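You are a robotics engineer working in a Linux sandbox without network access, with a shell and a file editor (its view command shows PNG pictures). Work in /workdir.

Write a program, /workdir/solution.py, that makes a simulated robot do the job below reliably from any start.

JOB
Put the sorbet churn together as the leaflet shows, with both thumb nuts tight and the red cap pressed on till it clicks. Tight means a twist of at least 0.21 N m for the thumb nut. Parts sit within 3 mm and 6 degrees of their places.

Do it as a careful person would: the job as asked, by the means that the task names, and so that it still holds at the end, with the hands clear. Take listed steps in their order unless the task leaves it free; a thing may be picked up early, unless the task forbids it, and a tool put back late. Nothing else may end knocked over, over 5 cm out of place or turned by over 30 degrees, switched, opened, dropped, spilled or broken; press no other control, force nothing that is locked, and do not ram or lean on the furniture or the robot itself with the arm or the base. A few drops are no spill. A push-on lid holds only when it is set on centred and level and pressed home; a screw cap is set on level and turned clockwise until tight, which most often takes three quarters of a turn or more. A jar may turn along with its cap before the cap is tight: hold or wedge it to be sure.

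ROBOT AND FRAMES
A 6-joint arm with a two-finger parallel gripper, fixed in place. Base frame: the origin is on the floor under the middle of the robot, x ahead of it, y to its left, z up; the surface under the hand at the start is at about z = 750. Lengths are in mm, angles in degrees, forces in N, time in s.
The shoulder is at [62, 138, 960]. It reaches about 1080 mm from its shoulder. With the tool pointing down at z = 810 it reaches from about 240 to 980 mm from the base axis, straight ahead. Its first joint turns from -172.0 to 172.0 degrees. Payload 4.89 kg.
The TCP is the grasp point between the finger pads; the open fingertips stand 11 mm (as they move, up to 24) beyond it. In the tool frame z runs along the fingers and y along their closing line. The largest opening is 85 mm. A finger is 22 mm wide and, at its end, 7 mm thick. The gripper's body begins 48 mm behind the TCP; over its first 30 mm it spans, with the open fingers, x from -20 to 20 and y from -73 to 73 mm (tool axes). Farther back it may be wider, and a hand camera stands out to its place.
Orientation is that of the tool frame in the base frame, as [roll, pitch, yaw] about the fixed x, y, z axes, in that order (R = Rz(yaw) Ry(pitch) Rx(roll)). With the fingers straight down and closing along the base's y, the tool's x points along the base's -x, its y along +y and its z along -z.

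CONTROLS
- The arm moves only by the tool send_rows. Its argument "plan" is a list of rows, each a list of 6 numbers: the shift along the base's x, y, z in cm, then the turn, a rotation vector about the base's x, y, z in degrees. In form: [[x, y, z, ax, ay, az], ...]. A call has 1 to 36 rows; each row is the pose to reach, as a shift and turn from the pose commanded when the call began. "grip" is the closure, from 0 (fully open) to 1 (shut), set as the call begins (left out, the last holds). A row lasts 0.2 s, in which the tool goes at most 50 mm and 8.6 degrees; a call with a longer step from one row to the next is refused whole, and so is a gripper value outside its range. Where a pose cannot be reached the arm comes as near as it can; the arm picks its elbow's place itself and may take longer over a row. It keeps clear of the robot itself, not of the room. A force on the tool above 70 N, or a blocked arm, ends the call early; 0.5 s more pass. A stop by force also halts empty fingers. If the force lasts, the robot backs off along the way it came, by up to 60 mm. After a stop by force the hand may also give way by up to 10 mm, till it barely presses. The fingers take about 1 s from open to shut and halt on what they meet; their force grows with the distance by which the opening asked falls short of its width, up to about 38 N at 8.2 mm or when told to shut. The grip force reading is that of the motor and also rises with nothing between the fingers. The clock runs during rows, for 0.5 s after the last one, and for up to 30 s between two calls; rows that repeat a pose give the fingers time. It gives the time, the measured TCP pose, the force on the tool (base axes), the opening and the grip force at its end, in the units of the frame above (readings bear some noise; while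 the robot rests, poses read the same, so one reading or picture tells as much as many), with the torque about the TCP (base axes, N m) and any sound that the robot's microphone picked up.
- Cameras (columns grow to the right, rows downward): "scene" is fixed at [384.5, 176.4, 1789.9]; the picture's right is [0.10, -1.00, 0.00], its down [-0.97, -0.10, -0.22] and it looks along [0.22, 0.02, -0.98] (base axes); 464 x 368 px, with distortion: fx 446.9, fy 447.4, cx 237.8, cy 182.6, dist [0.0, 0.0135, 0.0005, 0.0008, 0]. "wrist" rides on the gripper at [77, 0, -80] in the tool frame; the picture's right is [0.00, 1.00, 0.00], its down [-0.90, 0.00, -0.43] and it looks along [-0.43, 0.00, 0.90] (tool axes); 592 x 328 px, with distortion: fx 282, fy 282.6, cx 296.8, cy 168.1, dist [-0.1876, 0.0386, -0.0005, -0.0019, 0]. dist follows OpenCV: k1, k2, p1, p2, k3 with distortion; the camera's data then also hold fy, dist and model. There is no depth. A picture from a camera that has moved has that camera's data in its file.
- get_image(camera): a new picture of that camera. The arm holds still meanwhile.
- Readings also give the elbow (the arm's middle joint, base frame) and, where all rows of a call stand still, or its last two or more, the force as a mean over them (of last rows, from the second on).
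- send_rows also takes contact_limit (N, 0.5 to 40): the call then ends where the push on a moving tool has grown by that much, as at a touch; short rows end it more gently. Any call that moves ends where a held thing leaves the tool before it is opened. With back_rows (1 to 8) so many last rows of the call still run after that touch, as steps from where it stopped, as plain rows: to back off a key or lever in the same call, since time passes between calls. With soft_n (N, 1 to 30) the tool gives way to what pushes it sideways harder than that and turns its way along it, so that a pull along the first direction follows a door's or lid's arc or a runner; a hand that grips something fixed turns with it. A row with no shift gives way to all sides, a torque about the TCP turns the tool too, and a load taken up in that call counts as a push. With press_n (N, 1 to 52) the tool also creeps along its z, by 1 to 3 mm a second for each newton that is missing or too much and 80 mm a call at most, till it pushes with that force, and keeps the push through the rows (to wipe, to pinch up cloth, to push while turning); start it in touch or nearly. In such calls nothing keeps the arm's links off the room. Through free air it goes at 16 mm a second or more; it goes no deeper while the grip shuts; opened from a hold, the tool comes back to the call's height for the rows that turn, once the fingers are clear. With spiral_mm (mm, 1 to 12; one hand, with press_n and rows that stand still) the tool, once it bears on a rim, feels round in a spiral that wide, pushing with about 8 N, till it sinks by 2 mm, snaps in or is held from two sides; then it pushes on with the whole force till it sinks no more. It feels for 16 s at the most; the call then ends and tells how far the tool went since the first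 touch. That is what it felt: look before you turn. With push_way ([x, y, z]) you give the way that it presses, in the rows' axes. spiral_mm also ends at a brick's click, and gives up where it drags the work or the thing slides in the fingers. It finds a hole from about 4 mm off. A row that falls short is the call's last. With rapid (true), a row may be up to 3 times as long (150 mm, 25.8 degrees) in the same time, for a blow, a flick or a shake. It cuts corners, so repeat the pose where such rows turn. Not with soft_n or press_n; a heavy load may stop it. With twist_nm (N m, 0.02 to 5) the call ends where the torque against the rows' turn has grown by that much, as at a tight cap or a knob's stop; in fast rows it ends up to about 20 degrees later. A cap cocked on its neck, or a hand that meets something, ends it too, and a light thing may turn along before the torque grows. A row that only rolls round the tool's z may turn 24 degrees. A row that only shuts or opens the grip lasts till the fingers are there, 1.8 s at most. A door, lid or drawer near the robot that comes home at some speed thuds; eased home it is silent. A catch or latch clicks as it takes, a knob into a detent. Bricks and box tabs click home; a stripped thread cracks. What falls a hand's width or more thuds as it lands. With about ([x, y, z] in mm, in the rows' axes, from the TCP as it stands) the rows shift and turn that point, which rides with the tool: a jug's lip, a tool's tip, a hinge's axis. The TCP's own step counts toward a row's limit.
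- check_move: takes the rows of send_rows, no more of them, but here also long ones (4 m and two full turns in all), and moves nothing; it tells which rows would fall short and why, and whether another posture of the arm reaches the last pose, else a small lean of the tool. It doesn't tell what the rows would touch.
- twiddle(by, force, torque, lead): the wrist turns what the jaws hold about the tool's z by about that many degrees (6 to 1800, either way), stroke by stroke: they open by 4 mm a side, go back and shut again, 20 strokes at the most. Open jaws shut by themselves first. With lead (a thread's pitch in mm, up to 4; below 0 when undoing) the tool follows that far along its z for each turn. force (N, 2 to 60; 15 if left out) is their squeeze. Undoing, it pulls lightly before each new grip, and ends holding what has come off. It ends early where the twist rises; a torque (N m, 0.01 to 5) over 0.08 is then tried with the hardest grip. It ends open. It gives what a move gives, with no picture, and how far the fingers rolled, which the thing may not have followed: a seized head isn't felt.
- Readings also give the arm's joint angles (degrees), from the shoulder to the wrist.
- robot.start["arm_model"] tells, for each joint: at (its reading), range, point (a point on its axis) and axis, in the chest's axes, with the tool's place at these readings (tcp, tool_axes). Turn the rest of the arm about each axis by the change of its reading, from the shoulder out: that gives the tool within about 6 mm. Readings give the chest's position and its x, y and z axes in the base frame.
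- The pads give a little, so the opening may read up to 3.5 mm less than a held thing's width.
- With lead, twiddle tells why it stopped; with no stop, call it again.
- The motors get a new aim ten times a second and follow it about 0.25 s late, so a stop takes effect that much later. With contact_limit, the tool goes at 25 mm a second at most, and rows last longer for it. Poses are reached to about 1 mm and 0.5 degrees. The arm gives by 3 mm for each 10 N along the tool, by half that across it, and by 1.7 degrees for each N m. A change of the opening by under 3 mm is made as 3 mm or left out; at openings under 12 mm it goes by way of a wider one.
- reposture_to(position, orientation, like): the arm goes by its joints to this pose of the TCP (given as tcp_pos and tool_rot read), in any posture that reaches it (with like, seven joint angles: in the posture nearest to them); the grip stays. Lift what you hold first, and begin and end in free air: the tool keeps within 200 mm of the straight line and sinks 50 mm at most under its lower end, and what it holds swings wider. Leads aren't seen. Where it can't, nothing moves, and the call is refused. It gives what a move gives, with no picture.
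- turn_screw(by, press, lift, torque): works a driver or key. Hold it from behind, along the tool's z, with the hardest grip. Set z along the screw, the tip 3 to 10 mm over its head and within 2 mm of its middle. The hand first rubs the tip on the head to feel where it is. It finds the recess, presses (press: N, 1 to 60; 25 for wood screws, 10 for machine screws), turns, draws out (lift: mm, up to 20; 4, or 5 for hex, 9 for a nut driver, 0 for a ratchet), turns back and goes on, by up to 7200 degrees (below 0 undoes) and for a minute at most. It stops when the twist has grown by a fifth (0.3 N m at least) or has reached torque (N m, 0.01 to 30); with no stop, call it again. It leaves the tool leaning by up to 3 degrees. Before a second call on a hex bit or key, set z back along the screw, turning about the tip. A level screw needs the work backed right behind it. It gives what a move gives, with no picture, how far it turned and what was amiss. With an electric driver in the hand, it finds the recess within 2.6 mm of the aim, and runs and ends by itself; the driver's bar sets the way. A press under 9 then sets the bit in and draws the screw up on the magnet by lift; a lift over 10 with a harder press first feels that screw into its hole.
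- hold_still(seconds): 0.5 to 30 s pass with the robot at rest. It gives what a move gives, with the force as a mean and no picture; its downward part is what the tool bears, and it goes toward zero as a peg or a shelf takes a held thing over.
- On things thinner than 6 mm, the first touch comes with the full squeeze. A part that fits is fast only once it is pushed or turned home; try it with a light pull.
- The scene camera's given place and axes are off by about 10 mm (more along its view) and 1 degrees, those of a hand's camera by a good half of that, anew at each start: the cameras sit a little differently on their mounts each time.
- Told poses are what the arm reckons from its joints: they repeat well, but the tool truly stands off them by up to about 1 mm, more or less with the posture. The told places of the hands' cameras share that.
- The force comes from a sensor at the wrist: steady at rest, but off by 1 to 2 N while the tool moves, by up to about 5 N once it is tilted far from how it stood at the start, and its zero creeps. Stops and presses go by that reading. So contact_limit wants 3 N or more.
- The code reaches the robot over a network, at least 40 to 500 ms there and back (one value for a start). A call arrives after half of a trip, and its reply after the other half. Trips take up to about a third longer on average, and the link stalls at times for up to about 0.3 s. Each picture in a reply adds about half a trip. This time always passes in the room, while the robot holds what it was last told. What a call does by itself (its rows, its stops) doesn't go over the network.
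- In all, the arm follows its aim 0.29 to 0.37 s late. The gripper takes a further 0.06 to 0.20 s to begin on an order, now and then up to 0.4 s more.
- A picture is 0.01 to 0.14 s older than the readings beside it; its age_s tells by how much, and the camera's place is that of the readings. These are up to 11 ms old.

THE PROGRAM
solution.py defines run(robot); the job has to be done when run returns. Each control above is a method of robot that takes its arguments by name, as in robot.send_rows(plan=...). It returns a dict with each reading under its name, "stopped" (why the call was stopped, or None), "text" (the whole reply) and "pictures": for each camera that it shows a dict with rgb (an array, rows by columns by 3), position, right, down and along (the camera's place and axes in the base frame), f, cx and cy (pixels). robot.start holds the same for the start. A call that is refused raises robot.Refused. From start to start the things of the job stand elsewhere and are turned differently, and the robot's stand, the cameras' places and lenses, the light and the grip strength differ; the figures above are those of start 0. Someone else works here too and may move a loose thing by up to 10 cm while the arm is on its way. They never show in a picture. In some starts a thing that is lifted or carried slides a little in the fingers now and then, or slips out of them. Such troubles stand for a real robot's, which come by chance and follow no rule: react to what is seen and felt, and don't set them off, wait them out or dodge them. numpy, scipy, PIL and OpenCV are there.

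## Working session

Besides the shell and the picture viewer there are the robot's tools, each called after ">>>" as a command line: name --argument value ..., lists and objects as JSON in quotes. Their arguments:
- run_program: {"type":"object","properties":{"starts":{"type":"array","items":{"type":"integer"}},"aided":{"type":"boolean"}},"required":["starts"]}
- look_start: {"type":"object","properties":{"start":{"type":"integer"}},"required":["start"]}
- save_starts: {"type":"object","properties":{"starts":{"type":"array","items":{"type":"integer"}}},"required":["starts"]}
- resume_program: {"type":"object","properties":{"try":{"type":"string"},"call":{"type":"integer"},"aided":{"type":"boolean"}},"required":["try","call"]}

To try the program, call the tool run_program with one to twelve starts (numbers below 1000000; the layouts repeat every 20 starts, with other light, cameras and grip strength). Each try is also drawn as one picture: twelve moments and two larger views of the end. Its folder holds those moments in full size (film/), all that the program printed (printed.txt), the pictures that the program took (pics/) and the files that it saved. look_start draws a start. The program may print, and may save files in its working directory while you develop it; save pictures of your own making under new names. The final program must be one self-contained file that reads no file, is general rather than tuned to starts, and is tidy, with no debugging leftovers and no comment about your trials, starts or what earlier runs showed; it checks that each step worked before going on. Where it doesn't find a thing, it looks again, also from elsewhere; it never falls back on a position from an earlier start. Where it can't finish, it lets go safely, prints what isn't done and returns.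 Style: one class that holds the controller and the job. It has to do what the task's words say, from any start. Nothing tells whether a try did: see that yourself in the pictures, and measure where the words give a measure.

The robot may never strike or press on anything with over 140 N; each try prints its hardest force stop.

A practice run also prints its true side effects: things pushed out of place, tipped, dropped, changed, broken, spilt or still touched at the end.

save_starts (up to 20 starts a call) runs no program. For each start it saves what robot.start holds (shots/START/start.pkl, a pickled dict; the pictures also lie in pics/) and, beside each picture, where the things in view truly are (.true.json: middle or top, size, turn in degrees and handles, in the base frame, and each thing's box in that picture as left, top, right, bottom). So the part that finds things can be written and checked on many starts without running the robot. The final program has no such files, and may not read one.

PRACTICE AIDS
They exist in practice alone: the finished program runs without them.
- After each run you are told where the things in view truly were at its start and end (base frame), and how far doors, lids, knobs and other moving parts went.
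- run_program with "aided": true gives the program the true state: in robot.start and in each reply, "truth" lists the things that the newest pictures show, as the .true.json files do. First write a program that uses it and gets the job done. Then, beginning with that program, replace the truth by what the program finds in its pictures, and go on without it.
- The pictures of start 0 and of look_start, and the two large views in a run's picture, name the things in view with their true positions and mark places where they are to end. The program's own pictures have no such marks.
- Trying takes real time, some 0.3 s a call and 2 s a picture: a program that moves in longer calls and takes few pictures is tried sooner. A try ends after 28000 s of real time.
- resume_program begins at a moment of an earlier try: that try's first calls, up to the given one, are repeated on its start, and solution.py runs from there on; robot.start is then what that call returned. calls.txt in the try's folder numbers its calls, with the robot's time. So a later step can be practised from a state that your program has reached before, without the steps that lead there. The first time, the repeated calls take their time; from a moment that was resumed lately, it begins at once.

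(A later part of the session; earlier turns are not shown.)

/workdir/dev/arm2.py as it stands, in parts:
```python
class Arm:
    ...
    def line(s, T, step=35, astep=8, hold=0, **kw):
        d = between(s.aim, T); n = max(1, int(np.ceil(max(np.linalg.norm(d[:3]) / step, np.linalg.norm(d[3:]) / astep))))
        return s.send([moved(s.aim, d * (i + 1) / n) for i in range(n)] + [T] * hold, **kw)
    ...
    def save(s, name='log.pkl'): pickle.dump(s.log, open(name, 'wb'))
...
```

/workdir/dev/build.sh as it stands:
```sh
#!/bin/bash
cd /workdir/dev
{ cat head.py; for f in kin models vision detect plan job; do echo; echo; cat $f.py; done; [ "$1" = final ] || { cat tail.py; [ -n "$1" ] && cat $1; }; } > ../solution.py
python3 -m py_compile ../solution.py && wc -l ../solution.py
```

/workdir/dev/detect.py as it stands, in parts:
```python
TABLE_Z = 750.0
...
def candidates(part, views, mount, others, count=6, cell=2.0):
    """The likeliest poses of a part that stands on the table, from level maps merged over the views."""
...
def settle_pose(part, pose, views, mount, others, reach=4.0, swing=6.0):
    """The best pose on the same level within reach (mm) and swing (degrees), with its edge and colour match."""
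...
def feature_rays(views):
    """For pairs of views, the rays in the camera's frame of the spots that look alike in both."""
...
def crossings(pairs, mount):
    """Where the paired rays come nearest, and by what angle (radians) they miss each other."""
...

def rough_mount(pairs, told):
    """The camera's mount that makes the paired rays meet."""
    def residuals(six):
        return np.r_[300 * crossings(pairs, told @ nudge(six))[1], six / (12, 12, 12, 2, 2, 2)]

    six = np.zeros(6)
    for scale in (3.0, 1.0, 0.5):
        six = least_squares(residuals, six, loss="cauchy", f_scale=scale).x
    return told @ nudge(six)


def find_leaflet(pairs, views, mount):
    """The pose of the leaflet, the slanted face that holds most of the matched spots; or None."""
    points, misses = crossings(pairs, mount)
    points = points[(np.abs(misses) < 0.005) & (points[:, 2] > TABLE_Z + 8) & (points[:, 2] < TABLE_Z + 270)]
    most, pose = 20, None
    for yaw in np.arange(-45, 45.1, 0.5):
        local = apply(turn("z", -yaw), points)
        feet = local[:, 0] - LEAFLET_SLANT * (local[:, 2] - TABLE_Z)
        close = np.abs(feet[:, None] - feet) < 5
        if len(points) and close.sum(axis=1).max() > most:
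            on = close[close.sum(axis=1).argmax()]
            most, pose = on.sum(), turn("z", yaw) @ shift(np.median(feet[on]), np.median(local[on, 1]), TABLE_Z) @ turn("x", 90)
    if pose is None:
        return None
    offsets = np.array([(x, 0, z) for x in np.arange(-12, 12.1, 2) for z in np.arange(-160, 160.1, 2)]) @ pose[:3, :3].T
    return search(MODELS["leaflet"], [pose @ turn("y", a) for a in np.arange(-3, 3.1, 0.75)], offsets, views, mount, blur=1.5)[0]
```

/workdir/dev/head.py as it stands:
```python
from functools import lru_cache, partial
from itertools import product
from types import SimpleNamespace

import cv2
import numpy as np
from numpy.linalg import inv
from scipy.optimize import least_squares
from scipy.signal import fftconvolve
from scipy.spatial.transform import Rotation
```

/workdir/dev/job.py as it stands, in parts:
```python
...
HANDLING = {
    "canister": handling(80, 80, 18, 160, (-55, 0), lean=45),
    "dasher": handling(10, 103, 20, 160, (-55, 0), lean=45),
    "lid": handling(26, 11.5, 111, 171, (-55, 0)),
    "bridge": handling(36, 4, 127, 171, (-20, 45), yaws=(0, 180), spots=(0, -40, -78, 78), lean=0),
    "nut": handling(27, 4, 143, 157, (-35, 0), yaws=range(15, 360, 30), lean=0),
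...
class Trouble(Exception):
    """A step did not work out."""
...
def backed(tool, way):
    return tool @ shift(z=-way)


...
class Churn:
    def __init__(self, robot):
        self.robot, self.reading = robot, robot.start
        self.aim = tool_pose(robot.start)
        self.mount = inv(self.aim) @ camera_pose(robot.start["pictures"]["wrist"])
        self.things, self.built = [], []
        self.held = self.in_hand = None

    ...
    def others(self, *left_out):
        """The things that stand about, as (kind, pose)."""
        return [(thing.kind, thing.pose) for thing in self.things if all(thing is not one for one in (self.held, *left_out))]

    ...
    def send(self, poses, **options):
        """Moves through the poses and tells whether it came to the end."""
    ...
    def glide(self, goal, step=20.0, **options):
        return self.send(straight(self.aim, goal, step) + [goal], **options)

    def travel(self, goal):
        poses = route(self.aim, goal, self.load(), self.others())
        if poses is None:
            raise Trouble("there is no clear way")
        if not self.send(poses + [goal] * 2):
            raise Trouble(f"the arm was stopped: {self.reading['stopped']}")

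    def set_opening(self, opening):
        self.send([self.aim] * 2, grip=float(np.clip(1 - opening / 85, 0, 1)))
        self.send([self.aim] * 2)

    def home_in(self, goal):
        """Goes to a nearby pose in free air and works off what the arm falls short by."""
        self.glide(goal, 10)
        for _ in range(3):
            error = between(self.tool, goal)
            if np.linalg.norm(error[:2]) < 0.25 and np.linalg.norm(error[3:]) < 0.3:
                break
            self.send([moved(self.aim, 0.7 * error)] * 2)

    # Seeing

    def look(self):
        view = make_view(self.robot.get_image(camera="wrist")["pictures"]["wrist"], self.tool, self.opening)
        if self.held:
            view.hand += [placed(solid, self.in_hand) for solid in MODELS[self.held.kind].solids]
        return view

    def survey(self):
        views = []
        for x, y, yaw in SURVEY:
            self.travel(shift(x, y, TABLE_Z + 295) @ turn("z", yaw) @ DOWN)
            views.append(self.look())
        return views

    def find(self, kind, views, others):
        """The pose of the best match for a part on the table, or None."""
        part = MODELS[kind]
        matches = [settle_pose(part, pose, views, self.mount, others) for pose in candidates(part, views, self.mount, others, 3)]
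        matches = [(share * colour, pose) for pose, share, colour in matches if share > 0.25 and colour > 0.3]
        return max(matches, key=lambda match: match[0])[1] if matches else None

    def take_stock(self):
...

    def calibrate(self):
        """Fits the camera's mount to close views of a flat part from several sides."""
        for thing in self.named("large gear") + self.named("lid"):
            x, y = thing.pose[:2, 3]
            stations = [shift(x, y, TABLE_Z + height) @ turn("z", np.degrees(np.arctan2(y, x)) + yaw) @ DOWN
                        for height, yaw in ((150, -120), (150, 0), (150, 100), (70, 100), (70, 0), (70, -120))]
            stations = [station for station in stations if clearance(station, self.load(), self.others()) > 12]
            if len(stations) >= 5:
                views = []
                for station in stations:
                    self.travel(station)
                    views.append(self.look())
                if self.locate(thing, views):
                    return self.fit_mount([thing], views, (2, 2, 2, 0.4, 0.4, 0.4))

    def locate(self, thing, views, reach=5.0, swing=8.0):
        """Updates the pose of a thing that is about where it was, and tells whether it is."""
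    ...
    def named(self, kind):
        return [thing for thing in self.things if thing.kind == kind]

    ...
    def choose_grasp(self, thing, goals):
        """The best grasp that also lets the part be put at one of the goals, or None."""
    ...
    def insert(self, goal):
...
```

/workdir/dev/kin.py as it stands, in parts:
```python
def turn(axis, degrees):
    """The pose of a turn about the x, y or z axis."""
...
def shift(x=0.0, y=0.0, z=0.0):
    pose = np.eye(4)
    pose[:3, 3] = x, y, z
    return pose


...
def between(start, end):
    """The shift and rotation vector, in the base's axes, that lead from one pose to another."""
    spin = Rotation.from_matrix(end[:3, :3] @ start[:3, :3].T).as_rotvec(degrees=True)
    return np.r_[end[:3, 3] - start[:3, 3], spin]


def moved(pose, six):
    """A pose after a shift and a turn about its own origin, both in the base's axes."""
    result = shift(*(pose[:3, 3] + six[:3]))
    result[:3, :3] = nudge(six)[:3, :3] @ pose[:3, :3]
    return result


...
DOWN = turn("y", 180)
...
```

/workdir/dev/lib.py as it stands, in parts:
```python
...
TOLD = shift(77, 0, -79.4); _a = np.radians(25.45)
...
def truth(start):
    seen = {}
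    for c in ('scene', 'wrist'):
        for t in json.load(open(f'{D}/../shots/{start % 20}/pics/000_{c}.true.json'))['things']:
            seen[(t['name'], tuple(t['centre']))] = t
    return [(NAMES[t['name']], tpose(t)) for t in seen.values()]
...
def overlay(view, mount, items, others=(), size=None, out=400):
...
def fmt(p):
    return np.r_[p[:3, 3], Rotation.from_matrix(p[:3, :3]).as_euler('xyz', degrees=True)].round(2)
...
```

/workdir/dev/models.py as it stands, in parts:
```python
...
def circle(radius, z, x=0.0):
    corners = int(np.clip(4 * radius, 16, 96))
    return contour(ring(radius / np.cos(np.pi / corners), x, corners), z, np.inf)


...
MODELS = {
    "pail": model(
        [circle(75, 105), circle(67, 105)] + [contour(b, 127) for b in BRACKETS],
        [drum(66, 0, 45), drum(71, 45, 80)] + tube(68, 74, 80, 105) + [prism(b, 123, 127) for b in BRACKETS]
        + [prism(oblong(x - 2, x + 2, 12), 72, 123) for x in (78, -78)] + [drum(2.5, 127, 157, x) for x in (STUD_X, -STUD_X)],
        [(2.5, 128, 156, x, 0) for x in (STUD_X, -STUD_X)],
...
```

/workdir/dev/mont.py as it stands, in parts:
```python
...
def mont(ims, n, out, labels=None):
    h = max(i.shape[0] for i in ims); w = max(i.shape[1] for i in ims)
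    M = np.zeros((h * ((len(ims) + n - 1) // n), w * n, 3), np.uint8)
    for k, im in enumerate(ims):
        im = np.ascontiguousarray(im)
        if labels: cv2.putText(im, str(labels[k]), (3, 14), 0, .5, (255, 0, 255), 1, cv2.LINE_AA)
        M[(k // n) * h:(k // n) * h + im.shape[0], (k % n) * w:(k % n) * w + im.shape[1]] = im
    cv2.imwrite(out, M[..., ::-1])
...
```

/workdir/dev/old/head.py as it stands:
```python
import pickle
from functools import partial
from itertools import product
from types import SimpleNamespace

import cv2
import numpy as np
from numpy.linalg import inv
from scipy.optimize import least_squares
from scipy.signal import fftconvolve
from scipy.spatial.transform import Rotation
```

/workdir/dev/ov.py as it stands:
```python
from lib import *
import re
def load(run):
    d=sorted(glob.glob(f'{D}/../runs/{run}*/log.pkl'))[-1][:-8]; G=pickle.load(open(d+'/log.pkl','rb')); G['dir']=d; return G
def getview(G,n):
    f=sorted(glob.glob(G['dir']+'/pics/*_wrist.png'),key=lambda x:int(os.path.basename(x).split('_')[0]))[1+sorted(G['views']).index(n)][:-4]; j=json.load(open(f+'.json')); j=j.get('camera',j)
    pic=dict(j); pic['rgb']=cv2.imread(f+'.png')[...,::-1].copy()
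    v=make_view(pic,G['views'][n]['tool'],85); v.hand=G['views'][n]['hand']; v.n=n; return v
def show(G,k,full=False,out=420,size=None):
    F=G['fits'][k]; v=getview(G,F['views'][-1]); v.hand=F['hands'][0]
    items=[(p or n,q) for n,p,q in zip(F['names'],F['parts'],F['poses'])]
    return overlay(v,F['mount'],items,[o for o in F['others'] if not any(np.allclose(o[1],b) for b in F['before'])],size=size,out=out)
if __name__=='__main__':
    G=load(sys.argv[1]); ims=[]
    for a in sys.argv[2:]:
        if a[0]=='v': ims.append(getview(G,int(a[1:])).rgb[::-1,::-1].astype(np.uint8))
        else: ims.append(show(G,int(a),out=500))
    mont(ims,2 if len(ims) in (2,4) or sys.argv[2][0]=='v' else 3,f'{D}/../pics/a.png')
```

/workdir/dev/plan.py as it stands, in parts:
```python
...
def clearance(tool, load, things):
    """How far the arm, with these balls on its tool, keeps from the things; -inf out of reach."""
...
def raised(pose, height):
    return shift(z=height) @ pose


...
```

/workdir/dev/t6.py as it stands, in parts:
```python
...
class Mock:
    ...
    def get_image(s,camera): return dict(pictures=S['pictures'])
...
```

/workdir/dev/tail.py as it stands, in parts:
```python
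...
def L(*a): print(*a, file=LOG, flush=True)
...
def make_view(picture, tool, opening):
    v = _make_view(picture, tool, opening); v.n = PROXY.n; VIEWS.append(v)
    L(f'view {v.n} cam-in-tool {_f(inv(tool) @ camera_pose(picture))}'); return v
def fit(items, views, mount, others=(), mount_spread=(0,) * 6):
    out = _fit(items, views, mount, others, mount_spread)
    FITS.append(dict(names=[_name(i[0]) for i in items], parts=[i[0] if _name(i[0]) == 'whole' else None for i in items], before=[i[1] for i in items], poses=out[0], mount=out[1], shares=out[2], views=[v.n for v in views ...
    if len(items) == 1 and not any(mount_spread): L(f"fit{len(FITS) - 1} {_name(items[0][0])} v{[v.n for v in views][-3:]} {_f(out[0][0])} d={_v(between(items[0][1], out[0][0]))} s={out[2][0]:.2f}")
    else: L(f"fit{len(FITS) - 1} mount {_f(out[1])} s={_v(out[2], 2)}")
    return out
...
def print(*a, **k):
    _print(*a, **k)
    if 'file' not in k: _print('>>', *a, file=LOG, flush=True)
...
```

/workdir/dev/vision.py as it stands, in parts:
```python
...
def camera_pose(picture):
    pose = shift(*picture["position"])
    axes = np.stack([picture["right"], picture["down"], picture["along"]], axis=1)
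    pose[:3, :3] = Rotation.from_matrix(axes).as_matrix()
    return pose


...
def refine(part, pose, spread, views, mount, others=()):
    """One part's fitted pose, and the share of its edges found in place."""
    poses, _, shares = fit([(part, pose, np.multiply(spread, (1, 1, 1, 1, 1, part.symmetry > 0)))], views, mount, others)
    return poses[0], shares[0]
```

>>> run_program --starts '[16]'

```text
start 16: the program ran to its end; ended at 169 s after 127 calls; force stops 0; side effects: none; picture: runs/009_start16/film.png
truly, at the start (base frame, mm): churn pail middle [719.0, 273.0, 828.0], turned -88.0 degrees; churn canister middle [886.0, 438.0, 800.0], turned -158.0 degrees; churn dasher middle [701.0, 459.0, 825.0], turned 40.0 degrees; canister lid middle [558.0, 519.0, 762.0], turned -94.0 degrees; gear bridge middle [567.0, 336.0, 773.0], turned -112.0 degrees; large gear middle [649.0, 15.0, 760.0], turned -4.0 degrees; small gear middle [824.0, 60.0, 778.0], turned 174.0 degrees; churn crank middle [529.0, -42.0, 772.0], turned -59.0 degrees; thumb nut middle [523.0, 173.0, 758.0], turned 60.0 degrees; thumb nut middle [605.0, 168.0, 758.0], turned 11.0 degrees; shaft cap middle [752.0, -77.0, 757.0], turned -104.0 degrees
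truly, at the end (base frame, mm): churn pail middle [719.0, 273.0, 828.0], turned -88.0 degrees; churn canister middle [886.0, 438.0, 800.0], turned -158.0 degrees; churn dasher middle [701.0, 459.0, 825.0], turned 40.0 degrees; canister lid middle [558.0, 519.0, 762.0], turned -94.0 degrees; gear bridge middle [567.0, 336.0, 773.0], turned -112.0 degrees; large gear middle [649.0, 15.0, 760.0], turned -4.0 degrees; small gear middle [824.0, 60.0, 778.0], turned 174.0 degrees; churn crank middle [529.0, -42.0, 772.0], turned -59.0 degrees; thumb nut middle [523.0, 173.0, 758.0], turned 60.0 degrees; thumb nut middle [605.0, 168.0, 758.0], turned 11.0 degrees; shaft cap middle [752.0, -77.0, 757.0], turned -104.0 degrees; leaflet middle [980.0, 137.0, 883.0], turned -89.0 degrees
```

```bash
cd /workdir/runs; grep -E '^(AX|DS)' 009*/log.txt
```

```text
AX 0 0.1,0.1,0.1,1.0,1.0,1.0,1.0,1.6,1.6,2.4,2.3,2.3,2.3,2.3,2.3,1.7,1.7,1.7,1.7,0.9,0.9,0.9,0.9,0.9 | other 2.3,1.0,0.4,0.0,0.1,0.0
AX 1 0.5,0.4,0.4,0.4,1.0,1.0,1.0,1.0,2.1,2.1,2.6,2.5,2.5,2.5,2.5,2.5,1.5,1.6,1.5,1.6,1.5,0.4,0.5,0.2 | other 1.1,2.4,0.2,0.0,0.1,0.1
AX 2 -0.5,0.8,0.8,0.8,0.8,0.8,1.7,1.7,1.7,1.7,1.7,2.5,2.5,1.4,1.4,1.4,1.4,1.4,0.4,0.4,0.4,0.4,0.4,0.4 | other 0.2,0.4,3.0,0.0,0.1,0.0
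AX 3 -0.0,-0.0,0.2,0.2,0.6,0.6,0.6,0.6,0.6,1.1,1.1,1.1,1.1,1.1,1.1,0.6,0.6,0.6,0.6,0.6,0.6,0.2,0.2,0.2 | other 0.3,0.3,0.9,1.1,0.5,0.0
AX 5 0.1,0.1,0.1,0.1,0.5,0.5,0.5,1.0,1.0,1.0,1.0,1.0,1.0,1.0,1.0,1.0,1.0,0.5,0.5,0.5,0.5,0.5,0.0,0.0 | other 0.3,0.1,0.7,0.2,0.3,1.0
DS 0.0 0.0,0.1,0.1,0.0,0.0,0.0
DS 0.2 0.3,-0.1,-19.9,0.0,0.0,0.0
DS 0.4 0.3,-0.2,0.4,0.0,0.0,0.0
DS 0.6000000000000001 0.5,-0.2,-20.0,0.0,0.0,0.0
DS 0.8 0.7,0.4,0.2,0.0,0.0,0.0
DS 1.0 0.8,0.2,-20.1,0.0,0.0,0.0
```

```bash
cd /workdir/dev
cat > x1.py <<'E'
def _exp(self):
    self.travel(shift(700, 250, 1000) @ turn('z', 55) @ DOWN); base = self.aim.copy(); rng = np.random.default_rng(0); R = []
    for mode in range(4):
        for k in range(50):
            six = np.r_[rng.uniform(-1.5, 1.5, 3), 0, 0, 0]; g = moved(base, six)
            if mode == 0: self.send([g] * 2)
            if mode == 1: self.send([moved(g, np.array([6, 6, 6, 0, 0, 0.]))] * 2 + [g] * 2)
            if mode == 2: self.send([moved(g, np.array([6, 6, 6, 3, 3, 3.]))] * 2 + [g] * 2)
            if mode == 3: self.send([g] * 2, press_n=1) if False else self.send([g] * 2, soft_n=5)
            R.append(np.r_[mode, six, between(base, self.tool)])
    np.save('R.npy', R)
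Churn.run = _exp
E
./build.sh x1.py
```

```text
1116 ../solution.py
```

>>> run_program --starts '[16]'

```text
start 16: the program ran to its end; ended at 297 s after 201 calls; force stops 0; side effects: none; picture: runs/010_start16/film.png
truly, at the start (base frame, mm): churn pail middle [719.0, 273.0, 828.0], turned -88.0 degrees; churn canister middle [886.0, 438.0, 800.0], turned -158.0 degrees; churn dasher middle [701.0, 459.0, 825.0], turned 40.0 degrees; canister lid middle [558.0, 519.0, 762.0], turned -94.0 degrees; gear bridge middle [567.0, 336.0, 773.0], turned -112.0 degrees; large gear middle [649.0, 15.0, 760.0], turned -4.0 degrees; small gear middle [824.0, 60.0, 778.0], turned 174.0 degrees; churn crank middle [529.0, -42.0, 772.0], turned -59.0 degrees; thumb nut middle [523.0, 173.0, 758.0], turned 60.0 degrees; thumb nut middle [605.0, 168.0, 758.0], turned 11.0 degrees; shaft cap middle [752.0, -77.0, 757.0], turned -104.0 degrees
truly, at the end (base frame, mm): churn pail middle [719.0, 273.0, 828.0], turned -88.0 degrees; churn canister middle [886.0, 438.0, 800.0], turned -158.0 degrees; churn dasher middle [701.0, 459.0, 825.0], turned 40.0 degrees; canister lid middle [558.0, 519.0, 762.0], turned -94.0 degrees; gear bridge middle [567.0, 336.0, 773.0], turned -112.0 degrees; large gear middle [649.0, 15.0, 760.0], turned -4.0 degrees; small gear middle [824.0, 60.0, 778.0], turned 174.0 degrees; churn crank middle [529.0, -42.0, 772.0], turned -59.0 degrees; thumb nut middle [523.0, 173.0, 758.0], turned 60.0 degrees; thumb nut middle [605.0, 168.0, 758.0], turned 11.0 degrees; shaft cap middle [752.0, -77.0, 757.0], turned -104.0 degrees; leaflet middle [980.0, 137.0, 883.0], turned -89.0 degrees
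```

```bash
cd /workdir/runs; python3 - <<'E'
import numpy as np,glob,cv2
R=np.load(glob.glob('010*/R.npy')[0]); im=np.full((600,1200,3),255,np.uint8)
for m in range(4):
    r=R[R[:,0]==m]; e=r[:,7:]-r[:,1:7]; print(m,e.mean(0).round(2),e.std(0).round(2))
    for row,(a,b) in enumerate(((0,1),(0,2))):
        for q in r:
            P=lambda x,y:(int(150+300*m+60*x),int(150+300*row-60*y))
            cv2.line(im,P(q[1+a],q[1+b]),P(q[7+a],q[7+b]),(200,200,200)); cv2.circle(im,P(q[7+a],q[7+b]),3,(0,0,255),-1)
cv2.imwrite('../pics/a.png',im)
E
```

```text
0 [ 0.33  0.07  0.13  0.11  0.16 -0.06] [0.3  0.29 0.28 0.   0.   0.05]
1 [ 0.08  0.32  0.12  0.11  0.16 -0.05] [0.25 0.26 0.24 0.   0.   0.05]
2 [-0.04  0.33  0.18 -0.   -0.    0.06] [0.27 0.25 0.24 0.09 0.06 0.07]
3 [-0.08  0.53  0.28  0.1  -0.03  0.1 ] [0.33 0.32 0.27 0.03 0.04 0.  ]
```

View /workdir/pics/a.png

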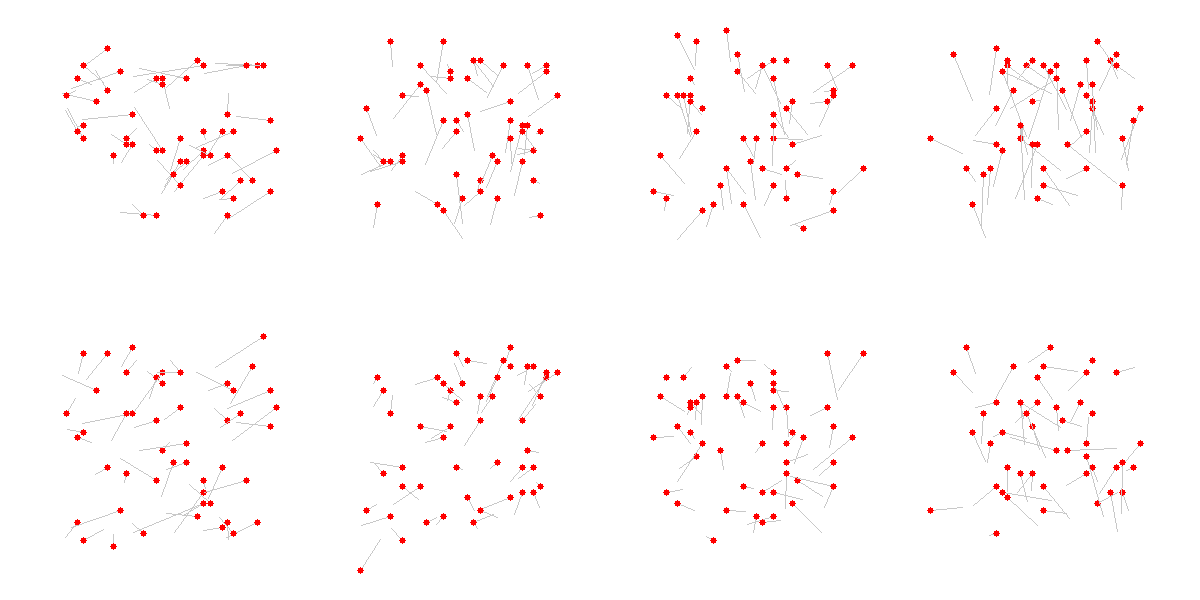

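```bash
cd /workdir/dev
python3 - <<'E'
j=open('job.py').read()
a=j.index('    def home_in'); b=j.index('    # Seeing')
j=j[:a]+'''    def home_in(self, goal, within=0.25):
        """Goes to a nearby pose in free air. Each move ends a little off, so it comes again till it is close."""
        self.glide(goal, 10)
        for attempt in range(10):
            error = between(self.tool, goal)
            if np.linalg.norm(error[:2]) < within + 0.03 * attempt and np.abs(error[3:]).max() < 0.35:
                break
            aim = moved(self.aim, error / (attempt + 2))
            self.send([moved(aim, np.array([2.5 * np.cos(2.4 * attempt), 2.5 * np.sin(2.4 * attempt), 1, 0, 0, 0])), aim, aim])

'''+j[b:]
open('job.py','w').write(j)
E
cat > x2.py <<'E'
def _exp(self):
    self.take_stock(); self.calibrate(); REC = []
    for thing in self.things:
        if thing.kind == 'leaflet' or (thing.kind == 'nut' and thing is self.named('nut')[1]): continue
        x, y = thing.pose[:2, 3]; top = max(s.corners[:, 2].max() for s in MODELS[thing.kind].solids); views = []
        if thing.kind == 'pail':
            S = [thing.pose @ shift(sx, 0, 200 + h) @ turn('z', a) @ shift(d) @ DOWN for sx, h, a, d in ((0, 20, 90, 50), (0, 20, -90, 50), (88, 0, 0, 30), (88, 0, 100, 30), (88, 0, -100, 30), (-88, 0, 180, 30), (-88, 0, 80, 30), (-88, 0, -80, 30), (0, 0, 30, 0))]
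        else:
            S = [shift(x, y, TABLE_Z + top + h) @ turn('z', np.degrees(np.arctan2(y, x)) + a) @ shift(d) @ DOWN for h, a, d in ((90, -120, 0), (90, 0, 0), (90, 120, 0), (30, 120, 30), (30, 0, 30), (30, -120, 30), (30, -60, 0))]
        for s in S:
            if clearance(s, self.load(), self.others()) > 8:
                self.travel(s); views.append(self.look())
        if not views or not self.locate(thing, views): L('skip', thing.kind); continue
        if thing.kind == 'bridge':
            thing.pose = max((settle_pose(MODELS['bridge'], thing.pose @ turn('z', a), views, self.mount, self.others(thing)) for a in (0, 180)), key=lambda r: r[1])[0]
        if 'gear' in thing.kind:
            st = 15 if thing.kind == 'large gear' else 30
            thing.pose = max((refine(MODELS[thing.kind], thing.pose @ turn('z', a), (1, 1, 0, 0, 0, 1), views, self.mount, self.others(thing)) for a in range(0, 90, st)), key=lambda r: r[1])[0]
        REC.append((thing.kind, thing.pose, [v.n for v in views], self.others(thing), False))
        if thing.kind == 'pail': continue
        spec = HANDLING[thing.kind]; self.room_to_fit = lambda *a: 5
        g = self.choose_grasp(thing, [0])
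        if g is None: continue
        self.set_opening(spec.opening); tool = thing.pose @ g; self.travel(backed(tool, 60)); self.home_in(backed(tool, 45))
        if self.glide(self.aim @ shift(z=45), 3, contact_limit=6):
            self.set_opening(spec.width - 10); v = self.look(); REC.append((thing.kind, thing.pose, [v.n], self.others(thing), True)); L('W', thing.kind, self.reading['grip_width'])
            self.set_opening(spec.opening)
        self.glide(backed(self.aim, 60), 8); self.set_opening(85)
    pickle.dump((self.mount, REC), open('rec.pkl', 'wb'))
Churn.run = _exp
E
./build.sh x2.py
```

```text
1135 ../solution.py
```

>>> run_program --starts '[12,33,44]'

```text
start 12: the program ran to its end; ended at 24 s after 16 calls; force stops 0; side effects: none; picture: runs/011_start12/film.png
truly, at the start (base frame, mm): churn pail middle [648.0, 136.0, 828.0], turned -5.0 degrees; churn canister middle [672.0, 281.0, 800.0], turned 90.0 degrees; churn dasher middle [809.0, 379.0, 825.0], turned -172.0 degrees; canister lid middle [544.0, 366.0, 762.0], turned -144.0 degrees; gear bridge middle [486.0, 184.0, 773.0], turned -87.0 degrees; large gear middle [493.0, -109.0, 760.0], turned 98.0 degrees; small gear middle [668.0, -142.0, 778.0], turned -173.0 degrees; churn crank middle [773.0, -11.0, 772.0], turned 80.0 degrees; thumb nut middle [603.0, -90.0, 758.0], turned 72.0 degrees; thumb nut middle [528.0, -9.0, 758.0], turned 134.0 degrees; shaft cap middle [718.0, -27.0, 757.0], turned 19.0 degrees
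truly, at the end (base frame, mm): churn pail middle [648.0, 136.0, 828.0], turned -5.0 degrees; churn canister middle [672.0, 281.0, 800.0], turned 90.0 degrees; churn dasher middle [809.0, 379.0, 825.0], turned -172.0 degrees; canister lid middle [544.0, 366.0, 762.0], turned -144.0 degrees; gear bridge middle [486.0, 184.0, 773.0], turned -87.0 degrees; large gear middle [493.0, -109.0, 760.0], turned 98.0 degrees; small gear middle [668.0, -142.0, 778.0], turned -173.0 degrees; churn crank middle [773.0, -11.0, 772.0], turned 80.0 degrees; thumb nut middle [603.0, -90.0, 758.0], turned 72.0 degrees; thumb nut middle [528.0, -9.0, 758.0], turned 134.0 degrees; shaft cap middle [718.0, -27.0, 757.0], turned 19.0 degrees; leaflet middle [923.0, 83.0, 883.0], turned -91.0 degrees
CRASH Traceback (most recent call last):
  File "solution.py", line 1103, in run
    try: _run(PROXY)
         ~~~~^^^^^^^
  File "solution.py", line 1055, in run
    Churn(robot).run()
    ~~~~~~~~~~~~~~~~^^
  File "solution.py", line 1107, in _exp
    self.take_stock(); self.calibrate(); REC = []
    ~~~~~~~~~~~~~~~^^
  File "solution.py", line 868, in take_stock
    raise Trouble(f"the {kind} is not to be seen")
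<run_path>.Trouble: the pail is not to be seen

start 33: the program ran to its end; ended at 625 s after 284 calls; force stops 0; side effects: none; picture: runs/011_start33/film.png
truly, at the start (base frame, mm): churn pail middle [796.0, 131.0, 828.0], turned -83.0 degrees; churn canister middle [908.0, 350.0, 800.0], turned 57.0 degrees; churn dasher middle [677.0, 482.0, 825.0], turned 7.0 degrees; canister lid middle [754.0, 344.0, 762.0], turned -133.0 degrees; gear bridge middle [576.0, 231.0, 773.0], turned 96.0 degrees; large gear middle [817.0, -46.0, 760.0], turned -113.0 degrees; small gear middle [839.0, -148.0, 778.0], turned 111.0 degrees; churn crank middle [697.0, -100.0, 772.0], turned -93.0 degrees; thumb nut middle [672.0, 33.0, 758.0], turned 179.0 degrees; thumb nut middle [646.0, 287.0, 758.0], turned -54.0 degrees; shaft cap middle [665.0, 95.0, 757.0], turned 86.0 degrees
truly, at the end (base frame, mm): churn pail middle [796.0, 131.0, 828.0], turned -83.0 degrees; churn canister middle [908.0, 350.0, 800.0], turned 57.0 degrees; churn dasher middle [677.0, 482.0, 825.0], turned 7.0 degrees; canister lid middle [754.0, 344.0, 762.0], turned -133.0 degrees; gear bridge middle [597.0, 318.0, 773.0], turned 95.0 degrees; large gear middle [817.0, -46.0, 760.0], turned -113.0 degrees; small gear middle [839.0, -148.0, 778.0], turned 111.0 degrees; churn crank middle [698.0, -101.0, 772.0], turned -93.0 degrees; thumb nut middle [672.0, 33.0, 758.0], turned 179.0 degrees; thumb nut middle [646.0, 287.0, 758.0], turned -54.0 degrees; shaft cap middle [665.0, 95.0, 757.0], turned 86.0 degrees; leaflet middle [1012.0, 36.0, 883.0], turned -91.0 degrees

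start 44: the program ran to its end; ended at 26 s after 16 calls; force stops 0; side effects: none; picture: runs/011_start44/film.png
truly, at the start (base frame, mm): churn pail middle [703.0, 271.0, 828.0], turned 103.0 degrees; churn canister middle [846.0, 532.0, 800.0], turned -122.0 degrees; churn dasher middle [690.0, 524.0, 825.0], turned 85.0 degrees; canister lid middle [531.0, 512.0, 762.0], turned -15.0 degrees; gear bridge middle [555.0, 314.0, 773.0], turned -82.0 degrees; large gear middle [712.0, 50.0, 760.0], turned -170.0 degrees; small gear middle [559.0, -34.0, 778.0], turned -93.0 degrees; churn crank middle [481.0, 224.0, 772.0], turned 106.0 degrees; thumb nut middle [549.0, 43.0, 758.0], turned -48.0 degrees; thumb nut middle [476.0, 417.0, 758.0], turned 37.0 degrees; shaft cap middle [481.0, 69.0, 757.0], turned -6.0 degrees
truly, at the end (base frame, mm): churn pail middle [703.0, 271.0, 828.0], turned 103.0 degrees; churn canister middle [846.0, 532.0, 800.0], turned -122.0 degrees; churn dasher middle [690.0, 524.0, 825.0], turned 85.0 degrees; canister lid middle [531.0, 512.0, 762.0], turned -15.0 degrees; gear bridge middle [555.0, 314.0, 773.0], turned -82.0 degrees; large gear middle [712.0, 50.0, 760.0], turned -170.0 degrees; small gear middle [559.0, -34.0, 778.0], turned -93.0 degrees; churn crank middle [481.0, 224.0, 772.0], turned 106.0 degrees; thumb nut middle [549.0, 43.0, 758.0], turned -48.0 degrees; thumb nut middle [476.0, 417.0, 758.0], turned 37.0 degrees; shaft cap middle [481.0, 69.0, 757.0], turned -6.0 degrees; leaflet middle [913.0, 169.0, 883.0], turned -90.0 degrees
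CRASH Traceback (most recent call last):
  File "solution.py", line 1103, in run
    try: _run(PROXY)
         ~~~~^^^^^^^
  File "solution.py", line 1055, in run
    Churn(robot).run()
    ~~~~~~~~~~~~~~~~^^
  File "solution.py", line 1107, in _exp
    self.take_stock(); self.calibrate(); REC = []
    ~~~~~~~~~~~~~~~^^
  File "solution.py", line 868, in take_stock
    raise Trouble(f"the {kind} is not to be seen")
<run_path>.Trouble: the pail is not to be seen
```

```bash
cd /workdir/dev; cat > t7.py <<'E'
from ov import *
ims=[]
for run in sys.argv[1:]:
    G=load(run); V=[getview(G,n) for n in sorted(G['views'])[:8]]; st=int(run.split('start')[1])
    mount=rough_mount(feature_rays(V),TOLD); print(run,between(TOLD,mount).round(1))
    TR=truth(st); 
    for n in ('pail','bridge','lid'):
        tp=[p for m,p in TR if m==n][0]
        print(n,'true',np.round(settle_pose(MODELS[n],tp,V,mount,[])[1:],2),[(fmt(p)[[0,1,5]],round(s,2),round(c,2)) for p,s,c in (settle_pose(MODELS[n],c,V,mount,[]) for c in candidates(MODELS[n],V,mount,[],2))],fmt(tp)[[0,1,5]])
    ims+=[V[k].rgb[::-1,::-1].astype(np.uint8) for k in (1,5)]
mont(ims,2,'../pics/a.png')
E
python3 t7.py 011_start12 011_start44
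```

```text
011_start12 [  0.7  -1.3 -44.4   0.4   0.1   0.6]
pail true [0.19 0.5 ] [(array([641.84, 119.47, 177.  ]), np.float64(0.21), np.float32(0.45)), (array([650.91, 143.1 , 158.35]), np.float64(0.22), np.float32(0.41))] [648. 136.  -5.]
bridge true [0.18 0.52] [(array([495.79, 186.88,  93.28]), np.float64(0.2), np.float32(0.61)), (array([497.17, 164.99, -86.27]), np.float64(0.22), np.float32(0.62))] [486. 184. -87.]
lid true [0.12 0.55] [(array([539.87, 379.5 ,   0.  ]), np.float64(0.13), np.float32(0.58)), (array([557.83, 366.25,   0.  ]), np.float64(0.12), np.float32(0.53))] [ 544.  366. -144.]
011_start44 [ 2.7  6.4 -1.3 -0.1 -0.2 -0.8]
pail true [0.25 0.57] [(array([703.75, 271.96, 103.89]), np.float64(0.25), np.float32(0.57)), (array([685.98, 265.97, 115.15]), np.float64(0.15), np.float32(0.38))] [703. 271. 103.]
bridge true [0.29 0.81] [(array([554.74, 312.68, -80.52]), np.float64(0.29), np.float32(0.81)), (array([551.53, 330.75, -81.16]), np.float64(0.18), np.float32(0.75))] [555. 314. -82.]
lid true [0.38 0.89] [(array([530.11, 511.66,   0.  ]), np.float64(0.38), np.float32(0.89)), (array([537.93, 499.85,   0.  ]), np.float64(0.13), np.float32(0.71))] [531. 512. -15.]
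```

View /workdir/pics/a.png

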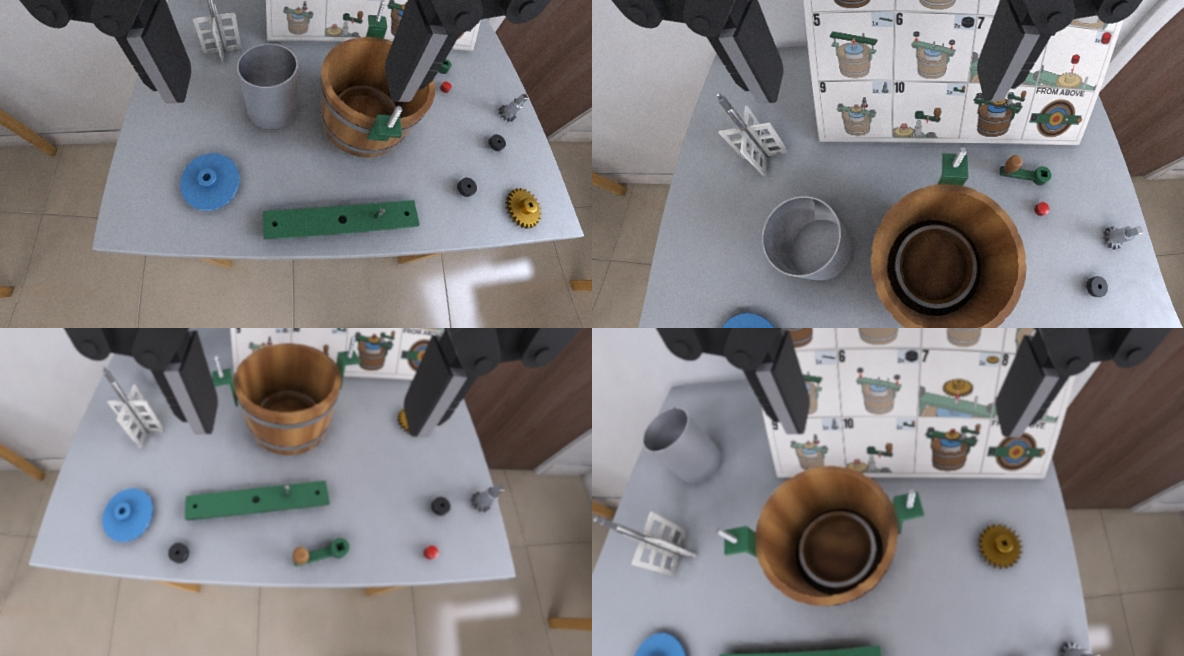

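```bash
cd /workdir/dev
python3 - <<'E'
d=open('detect.py').read()
a=d.index('def rough_mount'); b=d.index('def find_leaflet')
d=d[:a]+'''def rough_mount(pairs, told):
    """The camera's mount that makes the paired rays meet. Its place along the tool cannot be told this way."""
    def mount(five):
        return moved(told, np.insert(five, 2, 0))

    def residuals(five):
        return np.r_[300 * crossings(pairs, mount(five))[1], five / (12, 12, 2, 2, 2)]

    five = np.zeros(5)
    for scale in (3.0, 1.0, 0.5):
        five = least_squares(residuals, five, loss="cauchy", f_scale=scale).x
    return mount(five)


'''+d[b:]
open('detect.py','w').write(d)
j=open('job.py').read()
a=j.index('    def find(self'); b=j.index('    def calibrate')
j=j[:a]+'''    def find(self, kind, views, others, least_share=0.28):
        """The pose of the best match for a part on the table, or None."""
        part = MODELS[kind]
        matches = [settle_pose(part, pose, views, self.mount, others) for pose in candidates(part, views, self.mount, others, 3)]
        matches = [(share * colour, pose) for pose, share, colour in matches if share > least_share and colour > 0.3]
        return max(matches, key=lambda match: match[0])[1] if matches else None

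    def take_stock(self):
        views = self.survey()
        pairs = feature_rays(views)
        self.mount = rough_mount(pairs, self.mount)
        found = [(kind, self.find(kind, views, (), 0)) for kind in ("pail", "bridge", "lid")]
        items = [(MODELS[kind], pose, (3, 3, 0, 0, 0, 2)) for kind, pose in found if pose is not None]
        for heights in ((-8, 0, 8), (0,)):
            fits = [fit(items, views, raised(self.mount, height), (), (4, 4, 4, 0.5, 0.5, 0.5)) for height in heights]
            poses, self.mount, _ = max(fits, key=lambda result: result[2].sum())
            items = [(part, pose, spread) for (part, _, spread), pose in zip(items, poses)]
        leaflet = find_leaflet(pairs, views, self.mount)
        if leaflet is not None:
            self.things.append(SimpleNamespace(kind="leaflet", pose=leaflet))
        for kind in ("pail", "bridge", "lid", "large gear", "crank", "cap", "canister", "dasher", "nut", "nut", "small gear"):
            pose = self.find(kind, views, self.others())
            if pose is None:
                raise Trouble(f"the {kind} is not to be seen")
            self.things.append(SimpleNamespace(kind=kind, pose=pose))

    def fit_mount(self, things, views, spread):
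        for _ in range(2):
            items = [(MODELS[thing.kind], thing.pose, (3, 3, 0, 0, 0, 2)) for thing in things]
            poses, self.mount, _ = fit(items, views, self.mount, self.others(), spread)
            for thing, pose in zip(things, poses):
                thing.pose = pose

'''+j[b:]
j=j.replace('''        self.mount = inv(self.aim) @ camera_pose(robot.start["pictures"]["wrist"])''','''        self.mount = self.told_mount = inv(self.aim) @ camera_pose(robot.start["pictures"]["wrist"])''')
j=j.replace('''        view = make_view(self.robot.get_image(camera="wrist")["pictures"]["wrist"], self.tool, self.opening)
''','''        picture = self.robot.get_image(camera="wrist")["pictures"]["wrist"]
        tool = camera_pose(picture) @ inv(self.told_mount)
        tool[:3, 3] = self.reading["tcp_pos"]
        view = make_view(picture, tool, self.opening)
''')
open('job.py','w').write(j)
E
./build.sh x2.py
```

```text
1145 ../solution.py
```

>>> run_program --starts '[12,44,71]'

```text
start 12: the program ran to its end; ended at 622 s after 321 calls; force stops 0; side effects: none; picture: runs/012_start12/film.png
truly, at the start (base frame, mm): churn pail middle [648.0, 136.0, 828.0], turned -5.0 degrees; churn canister middle [672.0, 281.0, 800.0], turned 90.0 degrees; churn dasher middle [809.0, 379.0, 825.0], turned -172.0 degrees; canister lid middle [544.0, 366.0, 762.0], turned -144.0 degrees; gear bridge middle [486.0, 184.0, 773.0], turned -87.0 degrees; large gear middle [493.0, -109.0, 760.0], turned 98.0 degrees; small gear middle [668.0, -142.0, 778.0], turned -173.0 degrees; churn crank middle [773.0, -11.0, 772.0], turned 80.0 degrees; thumb nut middle [603.0, -90.0, 758.0], turned 72.0 degrees; thumb nut middle [528.0, -9.0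, 758.0], turned 134.0 degrees; shaft cap middle [718.0, -27.0, 757.0], turned 19.0 degrees
truly, at the end (base frame, mm): churn pail middle [648.0, 136.0, 828.0], turned -5.0 degrees; churn canister middle [672.0, 281.0, 800.0], turned 90.0 degrees; churn dasher middle [809.0, 379.0, 825.0], turned -172.0 degrees; canister lid middle [544.0, 365.0, 762.0], turned -144.0 degrees; gear bridge middle [486.0, 184.0, 773.0], turned -87.0 degrees; large gear middle [493.0, -108.0, 760.0], turned 98.0 degrees; small gear middle [668.0, -142.0, 778.0], turned 180.0 degrees; churn crank middle [772.0, -10.0, 772.0], turned 81.0 degrees; thumb nut middle [603.0, -90.0, 758.0], turned 72.0 degrees; thumb nut middle [528.0, -8.0, 758.0], turned 134.0 degrees; shaft cap middle [729.0, -86.0, 757.0], turned 6.0 degrees; leaflet middle [923.0, 83.0, 883.0], turned -91.0 degrees

start 44: the program ran to its end; ended at 574 s after 286 calls; force stops 0; side effects: none; picture: runs/012_start44/film.png
truly, at the start (base frame, mm): churn pail middle [703.0, 271.0, 828.0], turned 103.0 degrees; churn canister middle [846.0, 532.0, 800.0], turned -122.0 degrees; churn dasher middle [690.0, 524.0, 825.0], turned 85.0 degrees; canister lid middle [531.0, 512.0, 762.0], turned -15.0 degrees; gear bridge middle [555.0, 314.0, 773.0], turned -82.0 degrees; large gear middle [712.0, 50.0, 760.0], turned -170.0 degrees; small gear middle [559.0, -34.0, 778.0], turned -93.0 degrees; churn crank middle [481.0, 224.0, 772.0], turned 106.0 degrees; thumb nut middle [549.0, 43.0, 758.0], turned -48.0 degrees; thumb nut middle [476.0, 417.0, 758.0], turned 37.0 degrees; shaft cap middle [481.0, 69.0, 757.0], turned -6.0 degrees
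truly, at the end (base frame, mm): churn pail middle [703.0, 271.0, 828.0], turned 103.0 degrees; churn canister middle [846.0, 532.0, 800.0], turned -122.0 degrees; churn dasher middle [690.0, 524.0, 825.0], turned 85.0 degrees; canister lid middle [531.0, 512.0, 762.0], turned -15.0 degrees; gear bridge middle [556.0, 314.0, 773.0], turned -82.0 degrees; large gear middle [711.0, 50.0, 760.0], turned -170.0 degrees; small gear middle [559.0, -34.0, 778.0], turned -93.0 degrees; churn crank middle [481.0, 224.0, 772.0], turned 108.0 degrees; thumb nut middle [549.0, 43.0, 758.0], turned -48.0 degrees; thumb nut middle [476.0, 417.0, 758.0], turned 37.0 degrees; shaft cap middle [482.0, 69.0, 757.0], turned -5.0 degrees; leaflet middle [913.0, 169.0, 883.0], turned -90.0 degrees

start 71: the program ran to its end; ended at 658 s after 303 calls; force stops 0; side effects: none; picture: runs/012_start71/film.png
truly, at the start (base frame, mm): churn pail middle [740.0, 214.0, 828.0], turned 14.0 degrees; churn canister middle [825.0, 390.0, 800.0], turned -145.0 degrees; churn dasher middle [766.0, 523.0, 825.0], turned -143.0 degrees; canister lid middle [604.0, 405.0, 762.0], turned -52.0 degrees; gear bridge middle [582.0, 223.0, 773.0], turned -90.0 degrees; large gear middle [797.0, -35.0, 760.0], turned 140.0 degrees; small gear middle [556.0, 85.0, 778.0], turned 91.0 degrees; churn crank middle [670.0, -7.0, 772.0], turned 67.0 degrees; thumb nut middle [530.0, 145.0, 758.0], turned 17.0 degrees; thumb nut middle [593.0, -97.0, 758.0], turned -138.0 degrees; shaft cap middle [565.0, -26.0, 757.0], turned 39.0 degrees
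truly, at the end (base frame, mm): churn pail middle [740.0, 214.0, 828.0], turned 14.0 degrees; churn canister middle [825.0, 390.0, 800.0], turned -145.0 degrees; churn dasher middle [766.0, 523.0, 825.0], turned -143.0 degrees; canister lid middle [604.0, 405.0, 762.0], turned -52.0 degrees; gear bridge middle [626.0, 170.0, 773.0], turned -89.0 degrees; large gear middle [797.0, -35.0, 760.0], turned 139.0 degrees; small gear middle [556.0, 85.0, 778.0], turned 98.0 degrees; churn crank middle [671.0, -7.0, 772.0], turned 67.0 degrees; thumb nut middle [530.0, 145.0, 758.0], turned 17.0 degrees; thumb nut middle [593.0, -97.0, 758.0], turned -138.0 degrees; shaft cap middle [565.0, -26.0, 757.0], turned 40.0 degrees; leaflet middle [971.0, 60.0, 883.0], turned -90.0 degrees
```

```bash
cd /workdir/dev; for r in 011_start33 012_start12 012_start44 012_start71; do grep -E '^(W|skip)' ../runs/$r/log.txt | tr '\n' ';'; grep mount ../runs/$r/log.txt | sed -n '$p'; done
cat > t8.py <<'E'
from ov import *
G=load(sys.argv[1]); mount,REC=pickle.load(open(G['dir']+'/rec.pkl','rb')); ims=[]
for kind,pose,ns,others,held in REC:
    if held==(sys.argv[2]=='h'):
        v=getview(G,ns[-1 if held else -2]); pose,s=refine(MODELS[kind],pose,(1,1,0,0,0,3),[v],mount,others); ims.append(overlay(v,mount,[(kind,pose)],others,out=400))
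mont(ims,4,'../pics/a.png')
E
python3 t8.py 012_start12 h
```

```text
skip bridge;W lid 25.3;W large gear 24.0;W crank 24.9;W cap 17.6;W canister 79.6;W dasher 9.9;W nut 27.9;W small gear 20.0;fit39 mount 77.2 2.8 -83.0 -25.5 0.3 90.0 s=0.78
W bridge 36.0;W lid 25.5;W large gear 24.1;W crank 24.9;skip cap;W canister 79.5;W dasher 9.9;W nut 28.1;W small gear 18.3;fit48 mount 76.9 -1.8 -79.3 -25.2 -0.1 90.7 s=0.71
W bridge 36.0;W lid 25.6;W large gear 23.6;W crank 24.8;W cap 17.6;skip canister;W dasher 10.0;W nut 28.1;W small gear 19.2;fit48 mount 78.8 6.0 -84.5 -25.5 0.1 89.3 s=0.72
W lid 25.5;W large gear 23.5;W crank 24.8;W cap 18.0;W canister 80.0;W dasher 10.0;W nut 28.0;W small gear 18.5;fit48 mount 75.0 -3.8 -71.9 -25.3 0.2 90.4 s=0.74
```

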